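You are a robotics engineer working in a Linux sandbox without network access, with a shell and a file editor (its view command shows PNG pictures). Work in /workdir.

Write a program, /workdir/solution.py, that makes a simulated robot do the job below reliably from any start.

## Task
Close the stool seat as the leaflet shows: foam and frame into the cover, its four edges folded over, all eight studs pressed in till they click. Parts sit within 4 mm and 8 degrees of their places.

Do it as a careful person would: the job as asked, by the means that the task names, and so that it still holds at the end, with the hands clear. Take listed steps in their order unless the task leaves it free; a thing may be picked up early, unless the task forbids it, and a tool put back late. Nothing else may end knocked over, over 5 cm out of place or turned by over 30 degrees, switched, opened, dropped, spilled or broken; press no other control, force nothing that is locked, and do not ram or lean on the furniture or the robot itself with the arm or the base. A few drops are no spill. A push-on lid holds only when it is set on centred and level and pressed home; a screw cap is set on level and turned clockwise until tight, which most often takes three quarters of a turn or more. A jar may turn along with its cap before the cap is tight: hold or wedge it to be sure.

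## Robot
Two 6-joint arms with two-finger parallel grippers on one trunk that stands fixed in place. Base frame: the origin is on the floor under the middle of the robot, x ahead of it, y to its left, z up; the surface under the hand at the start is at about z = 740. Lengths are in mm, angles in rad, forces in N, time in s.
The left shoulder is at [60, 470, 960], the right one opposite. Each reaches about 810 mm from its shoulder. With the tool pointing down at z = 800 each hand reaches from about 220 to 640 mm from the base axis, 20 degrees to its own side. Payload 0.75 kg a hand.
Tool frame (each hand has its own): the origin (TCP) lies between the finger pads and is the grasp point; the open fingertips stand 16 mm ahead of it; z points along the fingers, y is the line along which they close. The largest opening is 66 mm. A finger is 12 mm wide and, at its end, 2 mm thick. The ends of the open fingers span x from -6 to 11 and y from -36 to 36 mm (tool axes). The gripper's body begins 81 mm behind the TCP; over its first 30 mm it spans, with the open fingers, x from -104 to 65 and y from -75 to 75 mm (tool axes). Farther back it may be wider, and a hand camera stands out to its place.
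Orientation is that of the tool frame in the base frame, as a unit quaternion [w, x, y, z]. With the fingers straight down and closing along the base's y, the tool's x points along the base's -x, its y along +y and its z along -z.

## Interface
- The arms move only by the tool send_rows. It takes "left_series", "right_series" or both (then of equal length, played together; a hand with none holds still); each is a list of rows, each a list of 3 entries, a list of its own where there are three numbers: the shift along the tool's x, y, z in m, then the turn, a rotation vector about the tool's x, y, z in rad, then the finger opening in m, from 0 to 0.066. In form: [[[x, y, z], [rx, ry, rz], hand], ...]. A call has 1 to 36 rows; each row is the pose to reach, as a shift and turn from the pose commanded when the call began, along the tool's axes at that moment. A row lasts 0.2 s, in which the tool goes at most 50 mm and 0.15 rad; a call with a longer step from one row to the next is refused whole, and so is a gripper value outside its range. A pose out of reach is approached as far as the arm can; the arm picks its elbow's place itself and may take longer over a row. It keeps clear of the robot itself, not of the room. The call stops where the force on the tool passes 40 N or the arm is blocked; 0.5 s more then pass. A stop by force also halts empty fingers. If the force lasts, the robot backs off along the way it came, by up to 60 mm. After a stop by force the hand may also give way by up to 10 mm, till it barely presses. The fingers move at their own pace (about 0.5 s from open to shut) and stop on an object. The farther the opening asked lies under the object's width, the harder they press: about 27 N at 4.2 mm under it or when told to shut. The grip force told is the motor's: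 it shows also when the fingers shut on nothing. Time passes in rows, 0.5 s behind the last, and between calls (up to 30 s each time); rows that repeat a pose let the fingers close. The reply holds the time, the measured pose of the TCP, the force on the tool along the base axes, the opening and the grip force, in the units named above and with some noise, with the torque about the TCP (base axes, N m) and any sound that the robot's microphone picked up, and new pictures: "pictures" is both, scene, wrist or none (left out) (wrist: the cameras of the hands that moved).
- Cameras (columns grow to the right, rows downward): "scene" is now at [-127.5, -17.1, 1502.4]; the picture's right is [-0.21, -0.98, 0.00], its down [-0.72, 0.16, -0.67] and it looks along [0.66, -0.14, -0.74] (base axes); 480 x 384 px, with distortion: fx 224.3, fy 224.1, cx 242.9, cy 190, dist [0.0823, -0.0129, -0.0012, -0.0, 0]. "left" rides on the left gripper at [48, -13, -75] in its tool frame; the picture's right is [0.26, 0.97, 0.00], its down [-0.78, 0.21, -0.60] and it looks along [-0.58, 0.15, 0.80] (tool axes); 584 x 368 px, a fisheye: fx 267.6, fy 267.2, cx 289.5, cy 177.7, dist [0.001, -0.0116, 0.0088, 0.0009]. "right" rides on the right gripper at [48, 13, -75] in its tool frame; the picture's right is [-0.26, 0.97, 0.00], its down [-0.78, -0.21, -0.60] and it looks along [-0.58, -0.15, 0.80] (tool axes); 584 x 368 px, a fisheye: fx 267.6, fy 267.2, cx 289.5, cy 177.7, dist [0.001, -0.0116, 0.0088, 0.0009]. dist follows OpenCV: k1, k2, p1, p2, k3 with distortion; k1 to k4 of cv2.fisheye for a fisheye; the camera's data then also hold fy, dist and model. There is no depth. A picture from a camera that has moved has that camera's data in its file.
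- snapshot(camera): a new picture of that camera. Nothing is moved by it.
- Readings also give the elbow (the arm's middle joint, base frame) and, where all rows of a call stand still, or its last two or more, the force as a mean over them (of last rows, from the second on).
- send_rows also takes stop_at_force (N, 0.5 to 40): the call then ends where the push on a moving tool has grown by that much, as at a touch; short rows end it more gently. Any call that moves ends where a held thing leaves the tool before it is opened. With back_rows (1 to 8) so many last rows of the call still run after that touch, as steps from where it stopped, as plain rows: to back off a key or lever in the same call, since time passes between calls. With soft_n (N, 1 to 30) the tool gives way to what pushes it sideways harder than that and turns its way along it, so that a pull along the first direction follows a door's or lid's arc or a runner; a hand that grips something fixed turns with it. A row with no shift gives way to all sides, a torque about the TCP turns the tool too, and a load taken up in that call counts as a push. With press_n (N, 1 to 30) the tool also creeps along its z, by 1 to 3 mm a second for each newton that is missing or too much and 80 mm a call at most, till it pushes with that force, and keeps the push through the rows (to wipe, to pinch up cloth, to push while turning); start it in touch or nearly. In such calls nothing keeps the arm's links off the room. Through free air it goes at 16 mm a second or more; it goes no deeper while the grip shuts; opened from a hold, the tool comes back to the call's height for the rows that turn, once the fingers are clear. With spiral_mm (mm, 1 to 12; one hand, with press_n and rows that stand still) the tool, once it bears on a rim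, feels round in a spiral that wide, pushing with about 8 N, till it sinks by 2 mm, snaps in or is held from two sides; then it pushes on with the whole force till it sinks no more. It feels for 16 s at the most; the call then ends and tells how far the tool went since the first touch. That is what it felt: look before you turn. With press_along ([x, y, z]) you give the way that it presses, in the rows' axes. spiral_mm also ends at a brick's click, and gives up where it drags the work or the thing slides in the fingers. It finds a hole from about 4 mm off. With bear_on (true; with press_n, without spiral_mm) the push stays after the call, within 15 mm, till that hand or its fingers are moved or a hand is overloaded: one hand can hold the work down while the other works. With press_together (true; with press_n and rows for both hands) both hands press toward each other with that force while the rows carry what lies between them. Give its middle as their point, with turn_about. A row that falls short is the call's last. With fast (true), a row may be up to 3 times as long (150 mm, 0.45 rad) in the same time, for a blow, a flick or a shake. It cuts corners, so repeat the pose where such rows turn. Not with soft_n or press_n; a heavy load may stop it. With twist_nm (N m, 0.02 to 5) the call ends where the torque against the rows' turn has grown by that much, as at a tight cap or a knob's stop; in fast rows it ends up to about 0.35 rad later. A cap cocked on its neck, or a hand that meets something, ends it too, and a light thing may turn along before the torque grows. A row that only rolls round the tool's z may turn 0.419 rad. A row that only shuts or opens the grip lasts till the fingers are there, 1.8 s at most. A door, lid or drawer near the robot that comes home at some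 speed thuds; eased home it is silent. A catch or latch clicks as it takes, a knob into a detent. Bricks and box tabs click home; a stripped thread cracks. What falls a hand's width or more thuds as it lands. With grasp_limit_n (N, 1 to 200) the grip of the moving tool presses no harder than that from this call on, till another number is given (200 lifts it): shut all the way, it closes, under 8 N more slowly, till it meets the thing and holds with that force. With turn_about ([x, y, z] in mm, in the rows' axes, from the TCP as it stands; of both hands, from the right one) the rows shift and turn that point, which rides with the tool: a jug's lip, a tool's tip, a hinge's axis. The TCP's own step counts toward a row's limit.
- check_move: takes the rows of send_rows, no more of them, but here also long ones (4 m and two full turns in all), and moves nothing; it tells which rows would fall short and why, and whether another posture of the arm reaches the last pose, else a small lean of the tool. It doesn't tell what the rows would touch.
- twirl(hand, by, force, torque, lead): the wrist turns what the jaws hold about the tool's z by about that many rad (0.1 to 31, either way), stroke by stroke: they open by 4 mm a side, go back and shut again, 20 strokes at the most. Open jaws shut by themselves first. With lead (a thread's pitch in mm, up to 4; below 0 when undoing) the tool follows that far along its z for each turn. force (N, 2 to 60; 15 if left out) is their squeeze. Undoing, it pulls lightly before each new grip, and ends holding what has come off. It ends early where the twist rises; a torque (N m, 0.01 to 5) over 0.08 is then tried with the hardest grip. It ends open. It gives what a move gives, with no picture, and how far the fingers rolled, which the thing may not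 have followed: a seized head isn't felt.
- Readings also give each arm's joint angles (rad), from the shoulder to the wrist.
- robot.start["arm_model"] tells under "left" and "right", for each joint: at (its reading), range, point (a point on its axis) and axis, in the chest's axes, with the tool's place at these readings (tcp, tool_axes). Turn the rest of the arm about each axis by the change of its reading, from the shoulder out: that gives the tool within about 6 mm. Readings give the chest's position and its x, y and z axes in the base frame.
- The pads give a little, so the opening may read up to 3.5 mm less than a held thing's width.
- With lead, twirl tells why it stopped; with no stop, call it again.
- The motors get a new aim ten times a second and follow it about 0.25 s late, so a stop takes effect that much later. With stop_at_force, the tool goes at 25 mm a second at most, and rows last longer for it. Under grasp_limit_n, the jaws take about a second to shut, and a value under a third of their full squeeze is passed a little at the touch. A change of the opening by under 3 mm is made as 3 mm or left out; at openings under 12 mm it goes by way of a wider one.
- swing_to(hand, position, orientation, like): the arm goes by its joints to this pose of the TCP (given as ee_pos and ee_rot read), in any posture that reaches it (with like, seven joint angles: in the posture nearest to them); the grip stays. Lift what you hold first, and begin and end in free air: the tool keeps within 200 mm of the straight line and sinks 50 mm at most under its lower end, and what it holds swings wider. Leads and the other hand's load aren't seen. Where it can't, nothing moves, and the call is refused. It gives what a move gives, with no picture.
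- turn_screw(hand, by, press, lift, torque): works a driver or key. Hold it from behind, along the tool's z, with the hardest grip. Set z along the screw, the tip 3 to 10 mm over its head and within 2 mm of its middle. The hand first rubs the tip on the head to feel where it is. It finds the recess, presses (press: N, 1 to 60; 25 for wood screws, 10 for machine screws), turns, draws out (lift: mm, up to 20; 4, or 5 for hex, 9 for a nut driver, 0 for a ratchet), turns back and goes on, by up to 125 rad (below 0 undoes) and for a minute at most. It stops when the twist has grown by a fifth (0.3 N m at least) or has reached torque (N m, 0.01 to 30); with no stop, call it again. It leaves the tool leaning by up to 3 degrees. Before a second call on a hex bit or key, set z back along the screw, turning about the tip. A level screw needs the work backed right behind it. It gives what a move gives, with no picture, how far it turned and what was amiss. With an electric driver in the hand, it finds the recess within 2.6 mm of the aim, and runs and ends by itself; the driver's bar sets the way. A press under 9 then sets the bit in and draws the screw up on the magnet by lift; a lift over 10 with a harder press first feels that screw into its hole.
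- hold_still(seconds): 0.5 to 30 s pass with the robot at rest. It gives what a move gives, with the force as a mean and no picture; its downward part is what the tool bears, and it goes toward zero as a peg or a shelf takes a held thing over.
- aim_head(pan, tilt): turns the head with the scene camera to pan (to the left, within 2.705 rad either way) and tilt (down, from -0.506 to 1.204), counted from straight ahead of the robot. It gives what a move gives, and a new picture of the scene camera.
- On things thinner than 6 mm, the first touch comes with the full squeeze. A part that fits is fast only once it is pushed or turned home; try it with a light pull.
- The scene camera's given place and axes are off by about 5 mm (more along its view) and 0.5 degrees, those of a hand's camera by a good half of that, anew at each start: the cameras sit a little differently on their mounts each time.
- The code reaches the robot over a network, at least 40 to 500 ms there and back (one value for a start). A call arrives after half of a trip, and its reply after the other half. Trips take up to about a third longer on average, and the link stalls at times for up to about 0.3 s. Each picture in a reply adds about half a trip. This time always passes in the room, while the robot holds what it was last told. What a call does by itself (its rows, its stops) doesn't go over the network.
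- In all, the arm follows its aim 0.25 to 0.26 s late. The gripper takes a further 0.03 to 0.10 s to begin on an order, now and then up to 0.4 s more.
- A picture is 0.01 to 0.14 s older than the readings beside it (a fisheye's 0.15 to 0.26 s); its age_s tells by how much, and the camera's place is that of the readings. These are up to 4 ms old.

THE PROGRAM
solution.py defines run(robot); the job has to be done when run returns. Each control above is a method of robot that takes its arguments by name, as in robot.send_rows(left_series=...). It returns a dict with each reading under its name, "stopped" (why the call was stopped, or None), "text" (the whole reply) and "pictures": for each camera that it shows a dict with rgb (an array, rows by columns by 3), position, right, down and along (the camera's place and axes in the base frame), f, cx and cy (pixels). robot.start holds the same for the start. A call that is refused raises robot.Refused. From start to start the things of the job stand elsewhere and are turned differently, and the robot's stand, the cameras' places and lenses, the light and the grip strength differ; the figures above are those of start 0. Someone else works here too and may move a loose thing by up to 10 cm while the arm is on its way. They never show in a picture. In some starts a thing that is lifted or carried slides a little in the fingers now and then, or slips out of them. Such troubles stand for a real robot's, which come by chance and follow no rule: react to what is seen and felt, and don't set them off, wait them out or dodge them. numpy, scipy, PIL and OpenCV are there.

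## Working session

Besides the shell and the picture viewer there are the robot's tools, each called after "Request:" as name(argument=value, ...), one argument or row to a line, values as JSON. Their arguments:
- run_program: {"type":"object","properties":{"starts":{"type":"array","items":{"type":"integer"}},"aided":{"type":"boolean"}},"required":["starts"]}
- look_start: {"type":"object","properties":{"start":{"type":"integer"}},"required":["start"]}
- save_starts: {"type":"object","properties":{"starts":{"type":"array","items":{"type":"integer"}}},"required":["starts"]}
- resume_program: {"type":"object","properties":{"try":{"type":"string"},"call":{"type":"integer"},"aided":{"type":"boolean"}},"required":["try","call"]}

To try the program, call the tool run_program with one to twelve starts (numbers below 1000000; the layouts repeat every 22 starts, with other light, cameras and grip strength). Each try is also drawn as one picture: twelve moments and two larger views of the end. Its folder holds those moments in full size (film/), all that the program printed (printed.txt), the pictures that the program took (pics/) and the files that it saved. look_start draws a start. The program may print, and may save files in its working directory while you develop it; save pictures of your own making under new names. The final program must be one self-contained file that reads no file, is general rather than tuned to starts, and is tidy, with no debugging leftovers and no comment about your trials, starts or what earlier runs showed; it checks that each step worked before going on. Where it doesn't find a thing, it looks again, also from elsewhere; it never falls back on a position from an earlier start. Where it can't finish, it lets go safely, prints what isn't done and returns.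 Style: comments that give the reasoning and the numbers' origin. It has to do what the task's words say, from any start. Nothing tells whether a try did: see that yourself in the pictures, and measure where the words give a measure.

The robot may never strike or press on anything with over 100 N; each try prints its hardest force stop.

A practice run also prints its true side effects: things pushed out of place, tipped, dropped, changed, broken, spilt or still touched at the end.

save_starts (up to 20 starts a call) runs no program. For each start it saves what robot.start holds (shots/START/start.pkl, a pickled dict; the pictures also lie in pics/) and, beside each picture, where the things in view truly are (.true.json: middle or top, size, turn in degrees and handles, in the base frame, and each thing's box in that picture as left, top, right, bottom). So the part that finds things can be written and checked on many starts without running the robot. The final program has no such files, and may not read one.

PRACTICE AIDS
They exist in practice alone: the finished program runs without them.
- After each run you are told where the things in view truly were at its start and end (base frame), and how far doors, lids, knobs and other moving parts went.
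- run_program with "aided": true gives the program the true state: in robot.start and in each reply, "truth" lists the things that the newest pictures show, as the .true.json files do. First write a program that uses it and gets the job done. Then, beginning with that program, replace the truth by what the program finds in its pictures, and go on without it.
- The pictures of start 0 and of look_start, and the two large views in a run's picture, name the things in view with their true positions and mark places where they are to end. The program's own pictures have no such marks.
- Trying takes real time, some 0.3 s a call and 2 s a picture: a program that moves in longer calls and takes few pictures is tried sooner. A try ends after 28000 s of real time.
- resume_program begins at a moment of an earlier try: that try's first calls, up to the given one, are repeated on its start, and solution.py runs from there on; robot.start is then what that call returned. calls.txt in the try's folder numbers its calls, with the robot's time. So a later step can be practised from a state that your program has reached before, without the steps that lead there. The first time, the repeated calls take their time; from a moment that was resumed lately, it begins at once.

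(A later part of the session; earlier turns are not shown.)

```bash
cd /workdir; cat src/27_studs.py src/30_map.py src/40_room.py
```

```text
# ---------------------------------------------------------------- seeing studs
# A stud's origin is the middle of its head, and its pin points along its -z.

def turned_shape(profile):
    return np.array([r * heading(a) + z * UP for r, z in profile for a in np.arange(36) * 10 * DEG])


STUD_HEAD = turned_shape([(8.5, 7), (10, 4.4), (10, -5.2)])
STUD_PIN = turned_shape([(3.1, -5.2), (2.9, -18.7), (1.6, -21)])
STUD_BALLS = np.array([(0, 0, 0.5, 10.5), (0, 0, -12, 3.5), (0, 0, -18, 3.5)])
PIN_TIP = np.array([0.0, 0.0, -21.0])
SUNK = SEAT_TOP + 6.0           # the origin's height in the cover, with the head on the eyelet
# How a stud can rest (tilt, its origin's height): on its pin, on pin and rim, on its side, on its head.
RESTS = ((0, 21.0), (62, 11.3), (90, 10.0), (180, 7.0))
LEANING = ((0, 17.0), (42, 12.0))       # and with its pin in an eyelet, but not in the frame
RING = np.array([heading(a)[:2] for a in np.arange(12) * 30 * DEG])


def silhouette(pic, stud):
    """The outline of a stud, in its own axes, as the picture's camera sees it."""
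    shapes = STUD_HEAD, STUD_PIN
    pixels = [pic.project(stud(shape)).astype(np.float32) for shape in shapes]
    rings = [cv2.convexHull(uv, returnPoints=False)[:, 0] for uv in pixels]
    parts = []
    for k, (shape, uv, ring) in enumerate(zip(shapes, pixels, rings)):
        closed = np.r_[ring, ring[0]]
        along = np.r_[0, np.cumsum(np.linalg.norm(np.diff(uv[closed], axis=0), axis=1))]
        s = np.linspace(0, along[-1], (40, 24)[k], endpoint=False)
        points, ahead, behind = (np.array([np.interp(s + d, along, c, period=along[-1])
                                           for c in shape[closed].T]).T for d in (0, 0.7, -0.7))
        part = Outline(points, unit(ahead - behind), unit(shape.mean(0) - points),
                       unit((~stud)(pic.camera.p)), k)
        other = pixels[1 - k][rings[1 - k]]         # where head and pin overlap there is no edge
        parts.append(part.only(np.array([cv2.pointPolygonTest(other, (float(u), float(v)), True) < -1.5
                                         for u, v in pic.project(stud(points))])))
    return joined(parts)


def fit_stud(pic, stud, mm, degrees, reach=4.0, pin=True):
    """Fits a stud whose outline is within reach (mm) of the expected one.

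    A stud in full view scores about 45; shadows and corners stay under 20."""
    px = pic.scale(stud.p)
    around = np.median(sample(pic.vivid, pic.project(stud.p) + 15 * px * RING))
    grey = pic.vivid * np.clip(150 / (around + 1), 1, 4)        # dim places count alike
    fit = None
    for reaches in (np.maximum(np.array([1, 0.7, 0.4, 0]) * reach * px, 2), (2, 2)):
        outline = silhouette(pic, fit.pose if fit else stud)    # it changes with the pose
        fit = Fit(pic, grey, outline.only(pin | (outline.part == 0)), stud, reaches, mm, degrees,
                  start=fit.x if fit else None)
    fit.score = fit.count - 0.5 * (fit.seen.sum() - fit.count) - fit.surprise
    return fit


def dark_spots(pic, points):
    """Those points at which the picture has a dark disc of a head's size, best first.

    Each comes with the share of its rim that steps up to a brighter surround."""
    uv, rim = pic.project(points)[:, None], 10 * pic.scale(points)[:, None, None] * RING
    light = np.log(cv2.GaussianBlur(pic.vivid, (0, 0), 0.7) + 3)
    inside = sample(light, uv + 0.75 * rim)
    step = sample(light, uv + 1.35 * rim) - np.maximum(inside, np.sort(inside, 1)[:, -3:-2])
    shares = (np.tanh(step / 0.3) * sample(pic.free, uv + 1.35 * rim, cv2.INTER_NEAREST)).mean(1)
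    points, shares = points[shares > 0.4], shares[shares > 0.4]
    while len(shares):
        best = shares.argmax()
        yield points[best], shares[best]
        others = np.linalg.norm(points - points[best], axis=1) > 13
        points, shares = points[others], shares[others]


def along_ray(pic, stud, spot):
    """The stud, moved at its height to where the camera sees the spot."""
    ray = spot - pic.camera.p
    return Pose(stud.R, pic.camera.p + ray * (stud.p[2] - pic.camera.p[2]) / ray[2])


def make_out_stud(pic, spot, floor, rests):
    """The best fit of a stud to a dark spot, among the ways in which it can rest."""
    def pin_shade(stud):
        uv, px = pic.project(stud(np.outer([0, -13, -16, -19], UP))), pic.scale(stud.p)
        aside = 6 * px * unit(uv[-1] - uv[0])[::-1] * [-1, 1]
        left, middle, right = (sample(pic.vivid, uv + k * aside) for k in (-1, 0, 1))
        return (np.minimum(left, right) - middle)[np.linalg.norm(uv - uv[0], axis=1) > 11.5 * px].sum()

    fits = []
    for tilt, height in rests:
        # Where no pin shows, the first turn wins: the pin points away behind the head.
        turns = bearing(pic.camera.p - spot) + np.arange(24 if 0 < tilt < 180 else 1) * 15 * DEG
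        stud = max((along_ray(pic, Pose(rot_z(turn) @ rot_y(tilt * DEG), (floor + height) * UP), spot)
                    for turn in turns), key=pin_shade)
        fits.append(fit_stud(pic, stud, 4, [12 if len(turns) > 1 else 3, 3, 0.01]))
    return max(fits, key=lambda fit: fit.score)


# ---------------------------------------------------------------- self-calibration

# The readings are off by a steady angle in each joint (most in the wrist), by a
# little sag under the hand's weight, and by the camera's seat on the hand. These
# are the sizes to expect: 6 offsets, 4 sags (rad per m of lever), 3 + 3 for the seat.
ARM_SPREAD = np.r_[np.array([2, 1, 1, 3, 2, 3]) * DEG, np.array([0.5, 0.5, 4, 2]) * DEG,
                   [4.0] * 3, [0.4 * DEG] * 3]
SCENE_SPREAD = np.r_[[6.0] * 3, [0.5 * DEG] * 3]
THING_SPREAD = np.array([40.0, 40.0, 0.3])
SLACK = np.r_[[0.4] * 3, [0.1 * DEG] * 3]       # what this model leaves unexplained


def joint_error(hand, q, values):
    error = values[:6].copy()
    error[1:5] -= values[6:10] * jacobian(hand, q)[2, 1:5] / 1000
    return error


class Sighting:
    """Where a camera saw a thing on the table, or its own fingers (key None), and how surely."""

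    def __init__(self, pic, fit, key):
        self.name, self.told, self.q = pic.name, pic.told, pic.q
        self.keys = (pic.name,) if key is None else (pic.name, key)
        self.relative, self.at, self.trust = fit.relative, None, 1.0
        X, across = fit.points[fit.good], fit.across[fit.good]
        uv = pic.pixels(X)
        slope = np.array([((pic.pixels(X + 0.01 * e) - uv) * across).sum(1) / 0.01
                          for e in np.eye(3)]).T
        J = np.c_[slope, np.cross(X, slope), np.ones(len(X))]
        miss = ((uv - fit.uv[fit.good]) * across).sum(1)
        # Neighbouring edge points err together, so each counts as 0.5 px only.
        doubt = np.linalg.inv(J.T @ J / 0.25 + np.diag(np.r_[[50.0] * 3, [0.3] * 3, 0.3] ** -2))
        self.best = -(doubt @ J.T @ miss / 0.25)[:6]
        self.weight = np.linalg.inv(np.linalg.cholesky(doubt[:6, :6] + np.diag(SLACK**2)))

    def misses(self, chart, values):
        if len(self.keys) == 1:
            expected = ~chart.seat(self.name, values)
        else:
            expected = ~chart.camera(self.name, self.told, self.q, values[:-3]) * level(*values[-3:])
        miss = expected * ~self.relative
        return self.weight @ (np.r_[miss.p, rot_vector(miss.R)] - self.best)


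class Map:
    """Estimates the arms' errors, the cameras' seats and the things' poses together.

    Each sighting ties a camera to a thing; all are solved by least squares."""

    def __init__(self, start):
        self.values, self.priors, self.seats, self.sightings = {}, {}, {}, []
        self.add("scene", np.zeros(6), SCENE_SPREAD)
        for hand in SIDE:
            self.add(hand, np.zeros(16), ARM_SPREAD)
            camera = Picture(hand, start["pictures"][hand]).told
            self.seats[hand] = ~forward(hand, read_joints(start, hand)) * camera

    def add(self, key, values, spread):
        self.values[key] = np.array(values, float)
        self.priors[key] = np.array(values, float), np.array(spread, float)

    def true_joints(self, hand, q):
        return q + joint_error(hand, q, self.values[hand])

    def read_joints(self, hand, q):
        return q - joint_error(hand, q - self.values[hand][:6], self.values[hand])

    def seat(self, hand, values=None):
        """The camera's pose in tool axes."""
        values = self.values[hand] if values is None else values
        return Pose(rot(values[13:16]) @ self.seats[hand].R, self.seats[hand].p + values[10:13])

    def camera(self, name, told, q, values):
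        if name == "scene":
            return Pose(rot(values[3:]) @ told.R, told.p + values[:3])
        return forward(name, q + joint_error(name, q, values)) * self.seat(name, values)

    def correct(self, pic):
        pic.camera = self.camera(pic.name, pic.told, pic.q, self.values[pic.name])
        return pic

    def note(self, pic, fit, key=None):
        if key is not None and key not in self.values:
            self.add(key, [*fit.pose.p[:2], fit.pose.yaw], THING_SPREAD)
        self.sightings.append(Sighting(pic, fit, key))
        self.solve()
        self.correct(pic)

    def forget_since(self, count):
        del self.sightings[count:]
        self.solve()

    def solve(self):
        keys = list(self.values)
        ends = np.cumsum([len(self.values[k]) for k in keys])
        where = {k: np.arange(e - len(self.values[k]), e) for k, e in zip(keys, ends)}
        prior, spread = (np.concatenate([self.priors[k][i] for k in keys]) for i in (0, 1))
        x = np.concatenate([self.values[k] for k in keys])
        for _ in range(6):
            H, g = np.diag(spread ** -2.0), (x - prior) / spread**2
            for s in self.sightings:
                i = np.concatenate([where[k] for k in s.keys])
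                if s.at is None or np.abs((x[i] - s.at) / spread[i]).max() > 0.15:
                    s.at, s.r = x[i], s.misses(self, x[i])
                    steps = spread[i] * 1e-4
                    s.J = np.array([s.misses(self, x[i] + e) - s.r
                                    for e in np.diag(steps)]).T / steps
                    r = s.r
                else:                                   # a sighting far off counts less
                    r = s.r + s.J @ (x[i] - s.at)
                    s.trust = 1 / (1 + r @ r / 40)
                H[np.ix_(i, i)] += s.trust * s.J.T @ s.J
                g[i] += s.trust * s.J.T @ r
            x = x - np.linalg.solve(H, g)
        for k in keys:
            self.values[k] = x[where[k]]


# ---------------------------------------------------------------- keeping clear

JOINT_LOW = np.array([-3.05, -1.815, 0.035, -3.05, 0.0, -3.05])
JOINT_HIGH = np.array([3.05, 1.222, 3.107, 3.05, 2.2, 3.05])
# Kept in hand at the joints' ends: the readings' error, a straight elbow, a straight wrist.
JOINT_SPARE_LOW = np.array([0.1, 0.1, 0.42, 0.1, 0.2, 0.1])
JOINT_SPARE_HIGH = np.array([0.1, 0.04, 0.2, 0.1, 0.08, 0.1])
JOINT_REACH = np.array([600, 600, 450, 200, 200, 100])      # mm that the hand moves for a rad


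def within_range(q):
    return (q is not None and (q > JOINT_LOW + JOINT_SPARE_LOW).all()
            and (q < JOINT_HIGH - JOINT_SPARE_HIGH).all())


def awkward(q):
    """Near a straight elbow or wrist, small moves of the hand need large ones of the joints."""
    return 4 * max(1.1 - q[2], 0) ** 2 + 8 * max(0.8 - q[4], 0) ** 2 + 0.1 * (q[3] ** 2 + q[5] ** 2)


def hand_balls(hand, gap):
    """The gripper as balls (x, y, z, radius) in tool axes; the first 20 are the fingers."""
    finger = np.array([(0, 1.2, 14.5, 1.6), (6.2, 1.2, 14.5, 1.6), (-2, 3.5, 7, 3), (7, 3.5, 7, 3),
                       (-5, 6.5, -4, 5), (7.5, 6.5, -4, 5), (-8, 10.5, -20, 7.5), (8, 10.5, -20, 7.5),
                       (-12, 16, -40, 12), (10, 16, -40, 12)]) + [0, gap / 2, 0, 0]
    roots = np.array([(x, gap / 2 + 22, -62, 18) for x in (-8, 8)])
    rail = [(x, y, -94, 18) for x in (-14, 14) for y in (-60, -30, 0, 30, 60)]
    body = [(51, 13 * SIDE[hand], -85, 19), (-80, 0, -112, 31), (-45, 0, -112, 31),
            (0, 0, -130, 37), (0, 0, -165, 37), (0, 0, -HAND, 42)]
    mirror = [1, -1, 1, 1]
    return np.vstack([finger, finger * mirror, roots, roots * mirror, rail, body])


def moved_balls(balls, pose):
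    return np.c_[pose(balls[:, :3]), balls[:, 3]]


def arm_balls(hand, q, tool_balls):
    elbow, wrist, p, R, _ = links(hand, q)
    forearm = wrist + np.outer(np.linspace(0.17, 1, 6), elbow - wrist)
    return np.vstack([moved_balls(tool_balls, Pose(R, p)), np.c_[forearm, np.full(6, 45)]])


def slab_balls(size):
    """Balls that fill a part of a half length, half width and height."""
    x, y, r = size[0], size[1], size[2] / 2
    return grid(np.linspace(r - x, x - r, 9), np.linspace(r - y, y - r, 8), [r], [r])


def box(pose, low, high):
    """A box (middle, half sizes, axes) between two corners in the axes of a pose."""
    low, high = np.array(low, float), np.array(high, float)
    return pose((low + high) / 2), (high - low) / 2, pose.R


class Obstacles:
    def __init__(self, boxes, balls):
        self.middles, self.halves, self.axes = (np.array(part) for part in zip(*boxes))
        self.balls = np.vstack([np.zeros((1, 4))] + balls)

    def local(self, points):
        return (points[None] - self.middles[:, None]) @ self.axes

    def gaps(self, balls):
        """From each of these balls to the nearest obstacle; negative where they overlap."""
        beyond = np.abs(self.local(balls[:, :3])) - self.halves[:, None]
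        to_boxes = np.linalg.norm(np.maximum(beyond, 0), axis=2) + np.minimum(beyond.max(2), 0)
        to_balls = cdist(balls[:, :3], self.balls[:, :3]) - self.balls[:, 3]
        return np.minimum(to_boxes.min(0), to_balls.min(1)) - balls[:, 3]

    def hide(self, eye, points):
        """Which of the points an eye cannot see."""
        start = self.local(eye[None])
        way = self.local(points) - start + 1e-9
        low, high = ((s * self.halves[:, None] - start) / way for s in (-1, 1))
        enter, leave = np.minimum(low, high).max(2), np.maximum(low, high).min(2)
        hidden = (np.maximum(enter, 0) < np.minimum(leave, 1)).any(0)
        ways, to_balls = points - eye, self.balls[:, :3] - eye
        along = np.clip(ways @ to_balls.T / (ways**2).sum(1)[:, None], 0, 1)
        apart = np.linalg.norm(along[..., None] * ways[:, None] - to_balls, axis=2)
        return hidden | (apart < self.balls[:, 3]).any(1)


FLOOR = level(0, 0, 0)
TABLE_TOP = box(FLOOR, (-500, -1500, -300), (1500, 1500, 0))
# The robot's own base plate, the post of its head and the feet of its arms.
PLATE = 181.0
TRUNK = [box(FLOOR, (-400, -640, 0), (PLATE, 640, 97)), box(FLOOR, (-260, -70, 0), (-60, 70, 560))]
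TRUNK += [box(level(60, -470 * s, 0), (-110, -85, 0), (75, 85, 270)) for s in (1, -1)]
```

```bash
cd /workdir; cat src/50_arm.py
```

```text
# ---------------------------------------------------------------- moving an arm

# N m per rad, from the force read against how far a command lay beyond the table.
STIFFNESS = np.array([220.0, 220.0, 220.0, 60.0, 60.0, 60.0])


def friction_lag(hand, q, way):
    """By how much each joint rests off its command after moving that way (+1, -1).

    Measured in free air. The shoulder's friction grows with the lever of the hand's weight."""
    _, wrist, _, R, _ = links(hand, q)
    lever = np.hypot(*(wrist + 90 * R[:, 2] - shoulder(hand))[:2]) / 1000
    falling = np.array([0.17, 0.2 + 4.7 * lever, 0.65, 0.2, 0.4, 0.2])
    rising = np.array([-0.17, 0.25, -0.05, -0.2, -0.1, -0.2])
    return (rising + falling + way * (rising - falling)) / 2 * DEG


class Arm:
    """Moves one arm in true coordinates, making up for its errors and its friction."""

    def __init__(self, robot, hand, chart):
        self.robot, self.hand, self.map = robot, hand, chart
        self.gap = 66.0
        self.holds = None                       # the name of its load
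        self.gripped = self.held = None         # the load's pose in tool axes, at first and now
        self.snaps = 0                          # studs heard to snap in, less those heard to pop out
        self.take(robot.start)
        self.aim = self.read.copy()             # the joints as last commanded
        self.way = np.zeros(6)                  # how each joint last moved
        self.sag = np.zeros(6)                  # lag beyond the friction's, as under a load

    def take(self, reply):
        self.reply = reply
        self.read = read_joints(reply, self.hand)
        self.width = reply[self.hand + "_finger_gap"]
        self.force = np.array(reply[self.hand + "_force"], float)
        heard = str(reply.get("heard"))
        self.snaps += heard.count("snap") - heard.count("pop")

    @property
    def q(self):
        return self.map.true_joints(self.hand, self.read)

    @property
    def pose(self):
        return forward(self.hand, self.q)

    def balls(self, loaded=True):
        """The hand and its load, in tool axes."""
        balls = hand_balls(self.hand, max(self.gap, self.width))
        if self.holds and loaded:
            load = STUD_BALLS if self.holds == "stud" else slab_balls(SIZES[self.holds])
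            balls = np.vstack([balls, moved_balls(load, self.held)])
        return balls

    def joints(self, tool):
        q = inverse(self.hand, tool)
        if q is None:
            raise Trouble("a place is out of the %s arm's reach" % self.hand)
        return q

    def send(self, aims, **options):
        """Plays commanded joint angles as rows."""
        steps = []
        for a, b in zip([self.aim] + aims, aims):       # a row may go 50 mm and 0.15 rad
            size = forward(self.hand, a).apart(forward(self.hand, b), 333) / 45
            steps += list(np.linspace(a, b, int(size) + 2)[1:])
        for first in range(0, len(steps), 36):
            part, origin = steps[first:first + 36], ~forward(self.hand, self.aim)
            rows = [[(step.p / 1000).tolist(), rot_vector(step.R).tolist(), self.gap / 1000]
                    for step in (origin * forward(self.hand, a) for a in part)]
            self.take(self.robot.send_rows(**{self.hand + "_series": rows}, **options))
            self.aim = self.read.copy() if self.reply["stopped"] else part[-1].copy()
            if self.holds and self.width < 8:           # all that is carried is over 14 mm wide
                lost, self.holds = self.holds, None
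                raise Trouble("the %s has slipped out of the fingers" % lost)
            if self.reply["stopped"]:
                raise Trouble("the %s arm was stopped: %s" % (self.hand, self.reply["stopped"]))

    def resync(self):
        """Rows count from the last command, which is known for sure only after a swing."""
        tool = forward(self.hand, self.aim)
        x, y, z, w = Rotation.from_matrix(tool.R).as_quat()
        self.take(self.robot.swing_to(hand=self.hand, position=tool.p.tolist(), orientation=[w, x, y, z],
                                      like=np.insert(self.aim, 2, 0).tolist()))
        self.sag[:] = 0

    def grip(self, gap):
        """Sets the fingers, letting go of any load, and tells where they stop."""
        self.holds = None
        if gap != self.gap:
            self.gap = float(gap)
            self.send([self.aim] * 3)
        return self.width

    def carry(self, name, pose):
        self.holds = name
        self.gripped = self.held = ~self.pose * pose

    def follow(self, path, pace=28.0, free=True):
        """Leads the joints along a path of true angles, at `pace` mm a row.

        A joint stays put while its command lies within its friction band, so each
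        command stands at that end of the band towards which the joint is to move.
        What lag is left in free air is made up for in the next move."""
        goals = np.array([self.read] + [self.map.read_joints(self.hand, q) for q in path])
        moves = np.array([jacobian(self.hand, (a + b) / 2) @ (b - a) for a, b in zip(goals, goals[1:])])
        lengths = np.maximum(np.linalg.norm(moves[:, :3], axis=1), 330 * np.linalg.norm(moves[:, 3:], axis=1))
        along = np.r_[0, np.cumsum(lengths + 1e-6)]
        count = int(along[-1] / pace) + 1
        speeds = np.r_[0.35, 0.7, np.ones(count - 1), 0.7, 0.35] if along[-1] > 12 else np.ones(count)
        before, aim, aims = self.read, self.aim, []
        for s in np.cumsum(speeds) / speeds.sum() * along[-1]:
            goal = np.array([np.interp(s, along, g) for g in goals.T])
            moving = np.abs(goal - before) > 0.03 * DEG
            self.way = np.where(moving, np.sign(goal - before), self.way)
            before = np.where(moving, goal, before)
            aim = np.where(moving, goal - friction_lag(self.hand, goal, self.way) - self.sag, aim)
            aims.append(aim)
        moved = np.abs(aim - self.aim) > 1e-9
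        self.send(aims + [aim] * int(along[-1] < 60))      # a row more lets it come to rest
        if free:
            lag = self.read - self.aim - friction_lag(self.hand, self.read, self.way)
            self.sag += moved * (0.3 if along[-1] > 100 else 0.7) * (lag - self.sag)

    def go(self, *tools, pace=15.0, free=True):
        """Moves the tool in straight lines from pose to pose."""
        path = []
        for a, b in zip((self.pose,) + tools, tools):
            path += [self.joints(a.toward(b, s)) for s in np.linspace(0, 1, int(a.apart(b, 170) / 10) + 2)[1:]]
        self.follow(path, pace, free)

    def settle(self, tool, within=1.2, point=TIP, degrees=2.0):
        """Corrects in free air until a point of the tool is that near its place, and its axes too."""
        for _ in range(2):
            if np.linalg.norm(rot_vector(tool.R @ self.pose.R.T)) > degrees * DEG:
                self.follow([self.joints(tool)], 6)
        for _ in range(8):
            miss = tool(point) - self.pose(point)
            if np.linalg.norm(miss) < within:
                break
            self.creep(point, self.pose(point) + miss * min(0.8, 4 / np.linalg.norm(miss)))

    def reach(self, tool, pace=12.0, **options):
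        self.go(tool, pace=pace)
        self.settle(tool, **options)

    def creep(self, point, place):
        """A small step of a point of the tool, by the three big joints alone.

        The wrist's joints answer small steps with jumps of half a degree. A joint that
        turns back crosses only so much of its friction band as cannot make it overshoot."""
        now, J = self.pose, jacobian(self.hand, self.q)
        J = J[:3] + np.cross(J[3:].T, now.R @ point).T
        step = np.r_[np.linalg.solve(J[:, :3], place - now(point)), 0, 0, 0]
        step *= np.abs(step) > 0.03 * DEG
        before, self.way = self.way, np.where(step != 0, np.sign(step), self.way)
        band = friction_lag(self.hand, self.read, before) - friction_lag(self.hand, self.read, self.way)
        self.send(list(np.linspace(self.aim, self.aim + step + band * [0.5, 0.9, 0.5, 0, 0, 0], 3)[1:]))

    def nudge(self, shift):
        """Shifts the command itself, which in contact changes the push."""
        self.send(list(np.linspace(self.aim, self.joints(forward(self.hand, self.aim) + shift), 3)[1:]))

    def drive(self, tool, pace):
        """Goes to a pose against a load, adding to the command what the joints give."""
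        way = unit(tool.p - self.pose.p)
        self.go(tool, pace=pace, free=False)
        for _ in range(5):
            short = (tool(TIP) - self.pose(TIP)) @ way
            if short < 1.5 or self.force @ way < -30:
                break
            self.nudge(min(short + 1, 8) * way)

    def push(self, force):
        """Adds a force (N) at the fingertips, by winding each joint up as far as that takes."""
        J = jacobian(self.hand, self.q)
        step = (J[:3].T + np.cross(J[3:].T, self.pose.R @ TIP)) @ force / 1000 / STIFFNESS
        self.send([self.aim + step / 2, self.aim + step])

    def look(self, margin=4):
        """A picture from the hand at rest, with the fingers masked."""
        self.send([self.aim] * 2, pictures="wrist")
        pic = Picture(self.hand, self.reply["pictures"][self.hand])
        pic.q, pic.gap = self.read, self.width
        return self.mask(self.map.correct(pic), margin)

    def mask(self, pic, margin):
        pic.free = np.zeros_like(pic.free)
        cv2.circle(pic.free, tuple(int(c) for c in pic.c), 272, 1, -1)      # the fisheye's disc
        for hull in finger_hulls(pic.gap):
            edges = np.concatenate([np.linspace(a, b, 5) for a, b in itertools.combinations(hull, 2)])
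            uv = pic.pixels((~self.map.seat(self.hand))(edges))
            cv2.fillConvexPoly(pic.free, cv2.convexHull(np.round(uv).astype(np.int32)), 0)
        pic.free = cv2.erode(pic.free, cv2.getStructuringElement(cv2.MORPH_ELLIPSE, (2 * margin + 1,) * 2))
        return pic
```

```bash
cd /workdir; cat src/60_cell.py
```

```text
# ---------------------------------------------------------------- the workplace

VIEW = unit(np.array([-0.33, 0.0, 0.94]))       # the middle of the view past the open fingers
# Where the things can be: the middle and the reach of the field, and the turns (degrees).
BETWEEN = level(420, 0, 0), (190, 640), range(0, 180, 5)        # the base plate and the leaflet
FIELDS = {"cover": BETWEEN, "foam": BETWEEN, "frame": BETWEEN,
          "leaflet": (level(690, 0, 0), (190, 320), range(-25, 25, 5)),
          "block left": (level(600, 300, 0), (180, 220), range(0, 180, 6)),
          "block right": (level(600, -380, 0), (180, 220), range(0, 180, 6))}
PARTS = ("cover", "foam", "frame")


def kind(name):
    return name.split()[0]


def grey_for(pic, name):
    return pic.rgb @ np.float32(COLOURS.get(kind(name), (1, 0, 0)))


class Stud:
    """A loose stud, or a dark spot that may be one."""

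    def __init__(self, pose, sure, pin=0):
        self.pose, self.sure = pose, sure
        self.pin = pin          # how many edge points of its pin have been seen from near
        self.failures = 0       # how often a hand has gone for it

    def among(self, studs):
        """Those that are the same as this one: two heads are at least 17 mm apart."""
        return [stud for stud in studs if np.linalg.norm(stud.pose.p - self.pose.p) < 15]


class Cell:
    """The robot and what it knows of the things around it."""

    def __init__(self, robot):
        self.robot = robot
        self.map = Map(robot.start)
        self.arms = {hand: Arm(robot, hand, self.map) for hand in SIDE}
        self.things = {}                # each thing's pose, as last seen
        self.inside = []                # the parts that are in the cover
        self.frame_seat = Pose(p=SEATS["frame"] * UP)       # the frame's pose in the cover's axes
        self.folded = set()             # the cover's edges that are
        self.studs = []                 # those that are loose
        self.filled = set()             # the holes that have a stud
        self.clicked = set()            # and those whose stud has snapped in
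        self.settings = [0] * 8         # how often a stud has been brought to each hole
        self.foldings = [0] * 4         # how often each edge has been led over
        self.wall = -612.0              # its y; the nearest it can be, until it is seen
        self.random = np.random.default_rng(0)

    def other(self, arm):
        return self.arms["left" if arm.hand == "right" else "right"]

    # ------------------------------------------------------------ what is in the way

    def holder(self, name):
        return next((arm for arm in self.arms.values() if arm.holds == name), None)

    def pose(self, name):
        arm = self.holder(name)
        return arm.pose * arm.held if arm else self.things[name]

    def socket(self, k):
        """The pose of a stud that is in hole k."""
        return self.things["cover"] * Pose(p=HOLES[k] + SUNK * UP)

    def boxes(self, name):
        pose = self.pose(name)
        if name == "leaflet":       # the board, and the stand behind it
            return [box(pose * Pose(rot_y(30 * DEG)), (-3, -211, 0), (8, 211, 303)),
                    box(pose, (100, -211, 0), (200, 211, 170))]
        if name != "cover":
            x, y, z = SIZES[kind(name)]
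            return [box(pose, (-x, -y, 0), (x, y, z))]
        framed = "frame" in self.inside
        found = [box(pose, (-HINGE[0], -HINGE[1], 0), (*HINGE, SEATS["frame"] + 2 if self.inside else 4))]
        for k in range(4):
            side, out, half = pose * quarter(k), HINGE[k % 2], HINGE[1 - k % 2]
            top = SEAT_TOP if k in self.folded else FRAME_TOP if framed else RIM
            found.append(box(side, (WINDOW[k % 2] if framed else out - 3, -half, 0), (out, half, top)))
            if k not in self.folded:
                found.append(box(side * Pose(rot_y(OPEN), (out, 0, RIM)), (-42, 6 - half, 12), (0, half - 6, 18)))
        return found

    def obstacles(self, arm=None, without=()):
        """All that an arm has to keep clear of, the other arm included."""
        boxes = [box(FLOOR, (-500, -2000, 0), (2000, self.wall, 1500))]
        boxes += [TABLE_TOP] * ("table" not in without) + TRUNK * ("trunk" not in without)
        boxes += [b for name in self.things if name not in without and not (arm and arm.holds == name)
                  for b in self.boxes(name)]
        balls = [arm_balls(a.hand, a.q, a.balls(loaded=False)) for a in self.arms.values()
                 if a is not arm and a not in without]
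        if "studs" not in without:
            balls += [moved_balls(STUD_BALLS, stud.pose) for stud in self.studs if stud not in without]
            balls += [np.r_[self.socket(k).p, 10.5] for k in self.filled]
        return Obstacles(boxes, balls)

    def floor(self, points):
        """The height of what a stud would rest on at these places."""
        z = np.full(len(points), TABLE)
        for name, pose in self.things.items():
            apart = np.abs((~pose)(points)[:, :2])
            if kind(name) == "block":
                z[(apart < SIZES["block"][:2]).all(1)] += SIZES["block"][2]
            elif name == "cover":
                z[(apart < HINGE).all(1)] = TABLE + SEAT_TOP
                z[(apart < WINDOW).all(1)] = TABLE + SEATS["frame"] + 2
        return z

    # ------------------------------------------------------------ going places

    def cost(self, arm, tools, balls, obstacles, margin=8.0, finger_margin=None):
        """How awkward and tight some tool poses are for an arm; infinite where one won't do."""
        path = []
        for tool in tools:
            path.append(inverse(arm.hand, tool))
            if not within_range(path[-1]):
                return np.inf
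        spare = np.inf
        for q in path:
            gaps = obstacles.gaps(arm_balls(arm.hand, q, balls)) - margin
            gaps[:20] += 0 if finger_margin is None else margin - finger_margin
            spare = min(spare, gaps.min())
            if spare < 0:
                return np.inf
        return max(map(awkward, path)) + 2 / (1 + spare)

    def travel(self, arm, tool, without=()):
        """Goes to a pose by the shortest of some routes that keep clear."""
        obstacles, balls = self.obstacles(arm, without), arm.balls()

        def clearance(q):
            return obstacles.gaps(arm_balls(arm.hand, q, balls)).min()

        def clear(a, b):
            """20 mm are kept for lag and corner cutting, less only near a tight end."""
            for q in np.linspace(a, b, int(np.abs((b - a) * JOINT_REACH).sum() / 18) + 2)[::-1]:
                away = [np.abs((q - end) * JOINT_REACH).sum() for end in (start, goal)]
                if clearance(q) < min(20, *(c - 1 + 0.1 * d for c, d in zip(at_ends, away))):
                    return False
            return True

        start, goal = arm.q, arm.joints(tool)
        at_ends = clearance(start), clearance(goal)
        for route in self.routes(arm.hand, start, goal):
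            if all(clear(a, b) for a, b in zip(route, route[1:])):
                return arm.follow([q for a, b in zip(route, route[1:]) for q in np.linspace(a, b, 9)[1:]], 32)
        raise Trouble("no clear way for the %s arm" % arm.hand)

    def routes(self, hand, start, goal):
        """The direct way, ways with the ends lifted or drawn back, then ways round at random."""
        def off(q, up, back):
            tool = forward(hand, q)
            return inverse(hand, tool + (up * UP - back * heading(bearing(tool.p - shoulder(hand)))))

        yield [start, goal]
        shifts = [(0, 0), (50, 0), (60, 60), (130, 30), (130, 130), (220, 100)]
        pairs = sorted(itertools.product(shifts, shifts), key=np.sum)[1:]
        lifted = [[start, off(start, *a), off(goal, *b), goal] for a, b in pairs]
        lifted = [route for route in lifted if all(q is not None for q in route)]
        yield from lifted
        for _ in range(300 if lifted else 0):
            route = lifted[self.random.integers(len(lifted))]
            via = (route[1] + route[2]) / 2 + self.random.normal([0, -0.3, 0, 0, 0, 0], 0.35)
            if within_range(via):
                yield route[:2] + [via] + route[2:]

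    def park(self, *arms):
        """In front of its shoulder and high, an arm hides little from the head's camera."""
        for arm in arms or self.arms.values():
            tool = Pose(tool_axes(0), [330, -440 * SIDE[arm.hand], 1010])
            if arm.pose.apart(tool, 100) > 50:
                self.travel(arm, tool)

    def make_way(self, arm, tool):
        """Parks the other arm if it is near the middle, or near where this one is going."""
        other = self.other(arm)
        if other.pose.p[1] * SIDE[other.hand] > -150 or np.linalg.norm(other.pose.p - tool.p) < 450:
            self.park(other)

    def views(self, arm, target, distances, count, leans=(-30, 40), margin=30):
        """Random tool poses, in reach and in the clear, from which the camera looks at a point."""
        obstacles, balls, seat = self.obstacles(arm), arm.balls(), self.map.seat(arm.hand)
        for _ in range(count):
            turn, lean, tip, distance = self.random.uniform(*zip((-100, 100), leans, (-25, 25), distances))
            R = tool_axes(bearing(target - shoulder(arm.hand)) + turn * DEG, lean * DEG) @ rot(tip * DEG * OUT)
            tool = pinned(R, seat.p + distance * VIEW, target)
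            if self.cost(arm, [tool], balls, obstacles, margin) < np.inf:
                yield tool

    def in_view(self, arm, tool, points, obstacles):
        """Which points the hand's camera would show clear of the fingers and of obstacles."""
        camera = tool * self.map.seat(arm.hand)
        X = unit((~camera)(points))
        # The picture spans 60 degrees aside and 35 upward; the fingers begin 8 above its middle.
        shown = (X[:, 2] > 0.6) & (X[:, 1] > -0.55) & ((X[:, 1] < -0.14) | (np.abs(X[:, 0] + 0.05) < 0.22))
        shown[shown] = ~obstacles.hide(camera.p, points[shown])
        return shown

    # ------------------------------------------------------------ seeing the parts

    def outline(self, name, frame_seat=None):
        holder = self.holder(name)
        if name == "foam" and holder:   # all of it shrinks with the 28 mm bridge that the fingers squeeze
            return Outline(squashed(FOAM.points, None, 1 - (holder.width - 1) / 28), *FOAM.vectors[1:], FOAM.part)
        if name != "cover":
            return OUTLINES[kind(name)]
        parts = [edge_outline(k, k in self.folded) for k in range(4)]
        if "frame" in self.inside:      # its holes lie under the edges, so only its window counts
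            parts.append(joined([rectangle(WINDOW, 20, -1, 8)], INSIDE).moved(frame_seat or self.frame_seat))
        whole = joined(parts)
        return whole.only((cdist(whole.points, HOLES[sorted(self.filled)] + SEAT_TOP * UP) > 12).all(1))

    def fit(self, pic, name, around, span, turns, degrees=0.7):
        """Searches a picture for a thing around a pose. Gives the best fit, if that is good."""
        outline, grey = self.outline(name), grey_for(pic, name)
        hiding = self.obstacles(self.arms.get(pic.name), (name, "table", "studs"))
        if pic.fisheye:
            cell, tries, reaches, mm, tilt = 4.0, 3, (12, 8, 5, 3, 2, 2), 6 * degrees, degrees
        else:       # from the head, height and tilt cannot be told
            cell, tries, reaches, mm, tilt = 6.0, 6, (4, 3, 2, 2), [6, 6, 0.3], 0.03
        best = None
        for guess in [around] + search(pic, grey, outline, around, span, np.array(turns) * DEG, cell, tries):
            shown = outline.only(~hiding.hide(pic.camera.p, guess(outline.points + UP)))
            if len(shown.points) < 20:
                continue
            fit = Fit(pic, grey, shown, guess, reaches, mm, [tilt, tilt, 2])
            if best is None or fit.count - fit.surprise > best.count - best.surprise:
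                best = fit
            if pic.fisheye and fit.share > 0.85:
                break
        enough = (0.2 if pic.fisheye else 0.3) * len(outline.points)
        return best if best and best.share > 0.6 and best.count > enough else None

    def enter(self, name, fit):
        """Takes a thing's pose from a fit. The parts look the same when turned half round."""
        half_turn = name == "cover" and fit.pose.yaw < 0
        self.things[name] = fit.pose * quarter(2 * half_turn)

    def resting(self, name):
        """A thing's last pose, made level on the table again."""
        pose = self.things[name]
        return level(*pose.p[:2], pose.yaw)

    def sight(self, pic, name, span=16):
        """Updates a thing from a picture, if it is within span of where it was."""
        turn = min(span // 15 * 3, 15)
        fit = self.fit(pic, name, self.resting(name), (span, span), range(-turn, turn + 1, 3))
        if fit:
            self.enter(name, fit)
        return fit

    def overview(self):
        return self.map.correct(Picture("scene", self.robot.snapshot(camera="scene")["pictures"]["scene"]))

    def locate(self, *names):
        """Finds things anew: from the head, else with the arms out of its way, else from a hand."""
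        pic = self.overview()
        for name in names:
            fit = self.fit(pic, name, *FIELDS[name])
            if not fit:
                self.park()
                pic = self.overview()
                fit = self.fit(pic, name, *FIELDS[name]) or self.seek(name)
            self.enter(name, fit)
        return pic

    def seek(self, name):
        """Looks along a thing's field from high above, with the hands that are free."""
        field, span, turns = FIELDS[name]
        for y in sorted(np.arange(-480, 481, 160), key=lambda y: abs(y - self.things.get(name, field).p[1])):
            arm, around = self.arms["left" if y > 0 else "right"], field + [0, y - field.p[1], 0]
            tool = None if arm.holds else next(self.views(arm, around.p, (380, 450), 300, margin=80), None)
            if tool:
                self.travel(arm, tool)
                fit = self.fit(arm.look(), name, around, (span[0], 110), turns, degrees=3)
                if fit:
                    return fit
        raise Trouble("the %s is not to be seen" % name)

    def confirm(self, arm, name, within=12.0):
        """Looks at a thing from where the hand is, else from the head.

        A plan that was made for another place is given up."""
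        before = self.things[name]
        fit = self.sight(arm.look(), name) or self.sight(self.overview(), name)
        if not fit or self.things[name].apart(before, 150) > within:
            raise Trouble("the %s is not where it was" % name)

    def see_room(self, pic):
        """Finds the blocks, and the wall on the right, where the table's purple ends."""
        for name in ("block left", "block right"):
            fit = self.fit(pic, name, *FIELDS[name])
            if fit and fit.share > 0.85:
                self.enter(name, fit)
        ys = np.arange(-580, -800, -4.0)
        points = grid(np.arange(250, 850, 10.0), ys, [TABLE])
        tint = sample(np.log((pic.rgb[..., 2] + 5) / (pic.rgb[..., 1] + 5)), pic.project(points))
        fall = -gaussian_filter1d(tint.reshape(-1, len(ys)), 1.5, order=1)
        # The wall shows along the whole table; an arm or a part covers under half of that.
        self.wall = ys[np.median(fall, 0).argmax()] + 6

    # ------------------------------------------------------------ seeing the studs

    def plain(self, pic, points, reach):
        """Whether a stud's head at each point would show whole in a hand picture, and within reach."""
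        uv, rim = pic.project(points)[:, None], 11 * pic.scale(points)[:, None, None] * RING
        shown = sample(pic.free, uv + rim, cv2.INTER_NEAREST).all(1) & (pic.f[0] < reach * pic.scale(points))
        shown[shown] = ~self.obstacles(self.arms[pic.name], ("studs",)).hide(pic.camera.p, points[shown])
        return shown

    def table_grid(self, step):
        """The table is 1200 mm long from the wall, and begins at x = 215."""
        return grid(np.arange(230, 850, step), self.wall + np.arange(20, 1180, step), [0.0])

    def fit_seated(self, pic, k):
        """The fit of the stud in hole k, if there is one. A stud that stands on the frame is 11 mm higher."""
        fit = fit_stud(pic, self.socket(k), [3, 3, 1.5], [2, 2, 0.01], 6, pin=False)
        off = (~self.socket(k))(fit.pose.p)
        return fit if fit.score > 16 and np.linalg.norm(off[:2]) < 7 and off[2] < 4.5 else None

    def note_studs(self, pic, reach=340):
        """Replaces what is known of the studs and their blocks by what a hand picture shows."""
        for name in self.things:
            if kind(name) == "block" and pic.shows(self.things[name](BLOCK.points)).mean() > 0.3:
                self.sight(pic, name)
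        points = self.table_grid(2.0)
        points = points[np.linalg.norm(points[:, :2] - pic.camera.p[:2], axis=1) < reach]
        points[:, 2] = self.floor(points) + 15
        sockets = self.things["cover"](HOLES + SUNK * UP)
        found = []
        for spot, share in itertools.islice(dark_spots(pic, points[pic.shows(points)]), 25):
            if not self.plain(pic, spot[None], reach)[0]:
                continue
            aside = np.linalg.norm(np.cross(sockets - pic.camera.p, unit(spot - pic.camera.p)), axis=1)
            k, at_hole = int(aside.argmin()), len(self.folded) == 4 and bool(aside.min() < 18)
            if at_hole and (k in self.filled or self.fit_seated(pic, k)):
                self.filled.add(k)
                continue
            floor = TABLE + SEAT_TOP if at_hole else spot[2] - 15
            fit, pin = make_out_stud(pic, spot, floor, RESTS + LEANING * at_hole), 0
            for old in self.studs:      # what was seen of its pin before holds, if it fits as well
                if old.pin and np.linalg.norm(old.pose.p - fit.pose.p) < 18:
                    again = fit_stud(pic, along_ray(pic, old.pose, fit.pose.p), 4, [3, 3, 0.01])
                    if again.score > fit.score - 3:
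                        fit, pin = again, old.pin
            if fit.score > 22:
                pin = max(pin, (fit.good & (fit.part == 1)).sum() * (pic.scale(spot) > 1))
                found.append((fit.score, Stud(fit.pose, True, pin)))
            elif share > 0.7 and not at_hole:
                found.append((0, Stud(Pose(p=spot), False)))
        new = []
        for _, stud in sorted(found, key=lambda pair: -pair[0]):
            if not stud.among(new):
                new.append(stud)
                stud.failures = max((old.failures for old in stud.among(self.studs)), default=0)
        self.studs = new + [old for old in self.studs
                            if not old.among(new) and not self.plain(pic, old.pose.p[None], reach)[0]]
        return new

    def promise(self, cells):
        """How much a look at each cell of the table promises, by the head's picture.

        There a stud is a dot of 5 px, at least a third darker than the table. What
        the arms and the things hide is uncertain."""
        self.park()
        pic = self.overview()
        points = cells[:, None] + grid(range(-12, 13, 4), range(-12, 13, 4), [4])
        uv, rim = pic.project(points), 21 * pic.scale(points)[..., None, None] * RING
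        light = np.log(cv2.GaussianBlur(pic.vivid, (0, 0), 0.7) + 3)
        dot = (np.sort(sample(light, uv[..., None, :] + rim))[..., 2] - sample(light, uv)).max(1) > 0.25
        hiding = self.obstacles(without=("studs", "table"))
        hidden = np.any([hiding.hide(pic.camera.p, cells + [x, y, 0]) for x, y in 30 * RING[::2]], axis=0)
        weights = np.where(hidden, 1 + 4 * dot, 0.05 + 30 * dot) * (hiding.gaps(np.c_[cells, np.zeros(len(cells))]) > 0)
        known = [stud.pose.p for stud in self.studs if stud.sure] + [self.socket(k).p for k in self.filled]
        if known:
            weights[cdist(cells, known).min(1) < 30] = 0.05
        return weights

    def sweep(self, wanted, views):
        """Looks over the table, each time where most is to be expected, until enough studs are known."""
        points = self.table_grid(26.0)
        points[:, 2] = self.floor(points) + 12
        reach = cdist(points, [shoulder(hand) for hand in SIDE]).min(1)
        weights = self.promise(points) * np.where(points[:, 0] > 400, 1, 0.2) * np.where(reach < 800, 1, 0.05)
        for _ in range(views):
            if sum(stud.sure for stud in self.studs) >= wanted or not weights.any():
                return
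            options = []
            for arm in (a for a in self.arms.values() if not a.holds):
                hiding = self.obstacles(arm, ("studs",))
                for target in points[self.random.choice(len(points), 40, p=weights / weights.sum())]:
                    for tool in self.views(arm, target, (200, 270), 6, (-5, 40)):
                        near = np.linalg.norm(points - tool(self.map.seat(arm.hand).p), axis=1) < 290
                        options.append((self.in_view(arm, tool, points, hiding) & near, arm, tool))
            if options:
                shown, arm, tool = max(options, key=lambda option: weights[option[0]].sum())
                arm.grip(66)
                self.make_way(arm, tool)
                self.travel(arm, tool)
                pic = arm.look()
                self.note_studs(pic)
                weights[shown] *= 0.3
                weights[self.plain(pic, points, 300)] *= 0.02

    # ------------------------------------------------------------ the first look round

    def survey(self):
        """Finds the things from the head, calibrates each arm by them, and looks for the studs."""
        self.robot.aim_head(pan=0.0, tilt=0.85)
        for arm in self.arms.values():
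            arm.grip(66)
            self.park(arm)
            arm.resync()
        self.see_room(self.locate(*PARTS, "leaflet"))
        anchors = self.anchor({})
        for arm in self.arms.values():
            for _ in range(3):      # a part that is moved meanwhile spoils the round
                before, count = anchors, len(self.map.sightings)
                self.calibrate(arm, {name: key for name, (key, _) in anchors.items()})
                anchors = self.anchor(anchors, count)
                if all(anchors[name] is before[name] for name in PARTS):
                    break
        self.see_room(self.locate(*PARTS, "leaflet"))
        self.sweep(len(HOLES), 8)

    def anchor(self, anchors, count=None):
        """Gives each part's key in the map, and some of its pixels in the head's picture.

        A part that has moved gets a new key, and the sightings after the first count are dropped."""
        anchors, pic = dict(anchors), self.locate(*PARTS)
        for name in PARTS:
            fit = self.fit(pic, name, self.resting(name), (6, 6), [0])
            if fit is None:
                raise Trouble("the %s does not show well from the head" % name)
            corners = pic.pixels(fit.relative(100 * np.c_[RING, np.zeros(12)]))
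            if name not in anchors or cdist(corners, anchors[name][1]).min(1).max() > 1:
                if count is not None:
                    self.map.forget_since(count)
                anchors[name], count = ((name, len(self.map.values)), corners), None
                self.map.note(pic, fit, anchors[name][0])
        return anchors

    def see_fingers(self, pic):
        """The fingertips in the picture tell how the camera sits on the hand."""
        tool = pic.camera * ~self.map.seat(pic.name)
        fits = [Fit(pic, pic.rgb[..., 0], finger_outline(pic.gap), tool * Pose(p=shift), (14, 10, 6, 4, 2, 2),
                    3, 0.3, free=np.ones_like(pic.free))
                for shift in np.vstack([np.zeros(3), 3.5 * np.eye(3), -3.5 * np.eye(3)])]
        best = max(fits, key=lambda fit: fit.count)
        if best.count > 0.9 * len(best.seen):
            self.map.note(pic, best)
        return best.count > 0.9 * len(best.seen)

    def calibrate(self, arm, keys, count=8):
        """Looks at the two nearest parts from postures that differ as much as may be."""
        near = sorted(PARTS, key=lambda name: np.linalg.norm(self.things[name].p - shoulder(arm.hand)))[:2]
        # The arm may as yet be 40 mm from where it is read.
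        choices = [[arm.joints(tool) for tool in self.views(arm, self.things[name](40 * UP), (220, 330), 300,
                                                             (-30, 25), 60)] for name in near]
        picked = [arm.q]
        for k in range(count):
            picked.append(max(choices[k % 2] or choices[0], key=lambda q: np.linalg.norm(
                (picked - q) * [2, 2, 1.5, 1, 1.3, 0.7], axis=1).min()))
        del picked[0]
        fingers = 0
        for k in range(count):
            self.travel(arm, forward(arm.hand, picked.pop(np.abs(picked - arm.q).max(1).argmin())))
            pic = arm.look()
            fingers += fingers < 2 and self.see_fingers(pic)
            for name in near:
                arm.mask(pic, 5 if fingers else 20)
                if pic.shows(self.things[name](self.outline(name).points)).mean() > 0.45:
                    span, turn = (60, 12) if k < 3 else (24, 6)
                    around = level(*self.map.values[keys[name]])
                    fit = self.fit(pic, name, around, (span, span), range(-turn, turn + 1, 3), 3)
                    if fit and fit.count > 0.3 * len(fit.seen):
                        self.map.note(pic, fit, keys[name])
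                        self.things[name] = level(*self.map.values[keys[name]])
        self.park(arm)
```

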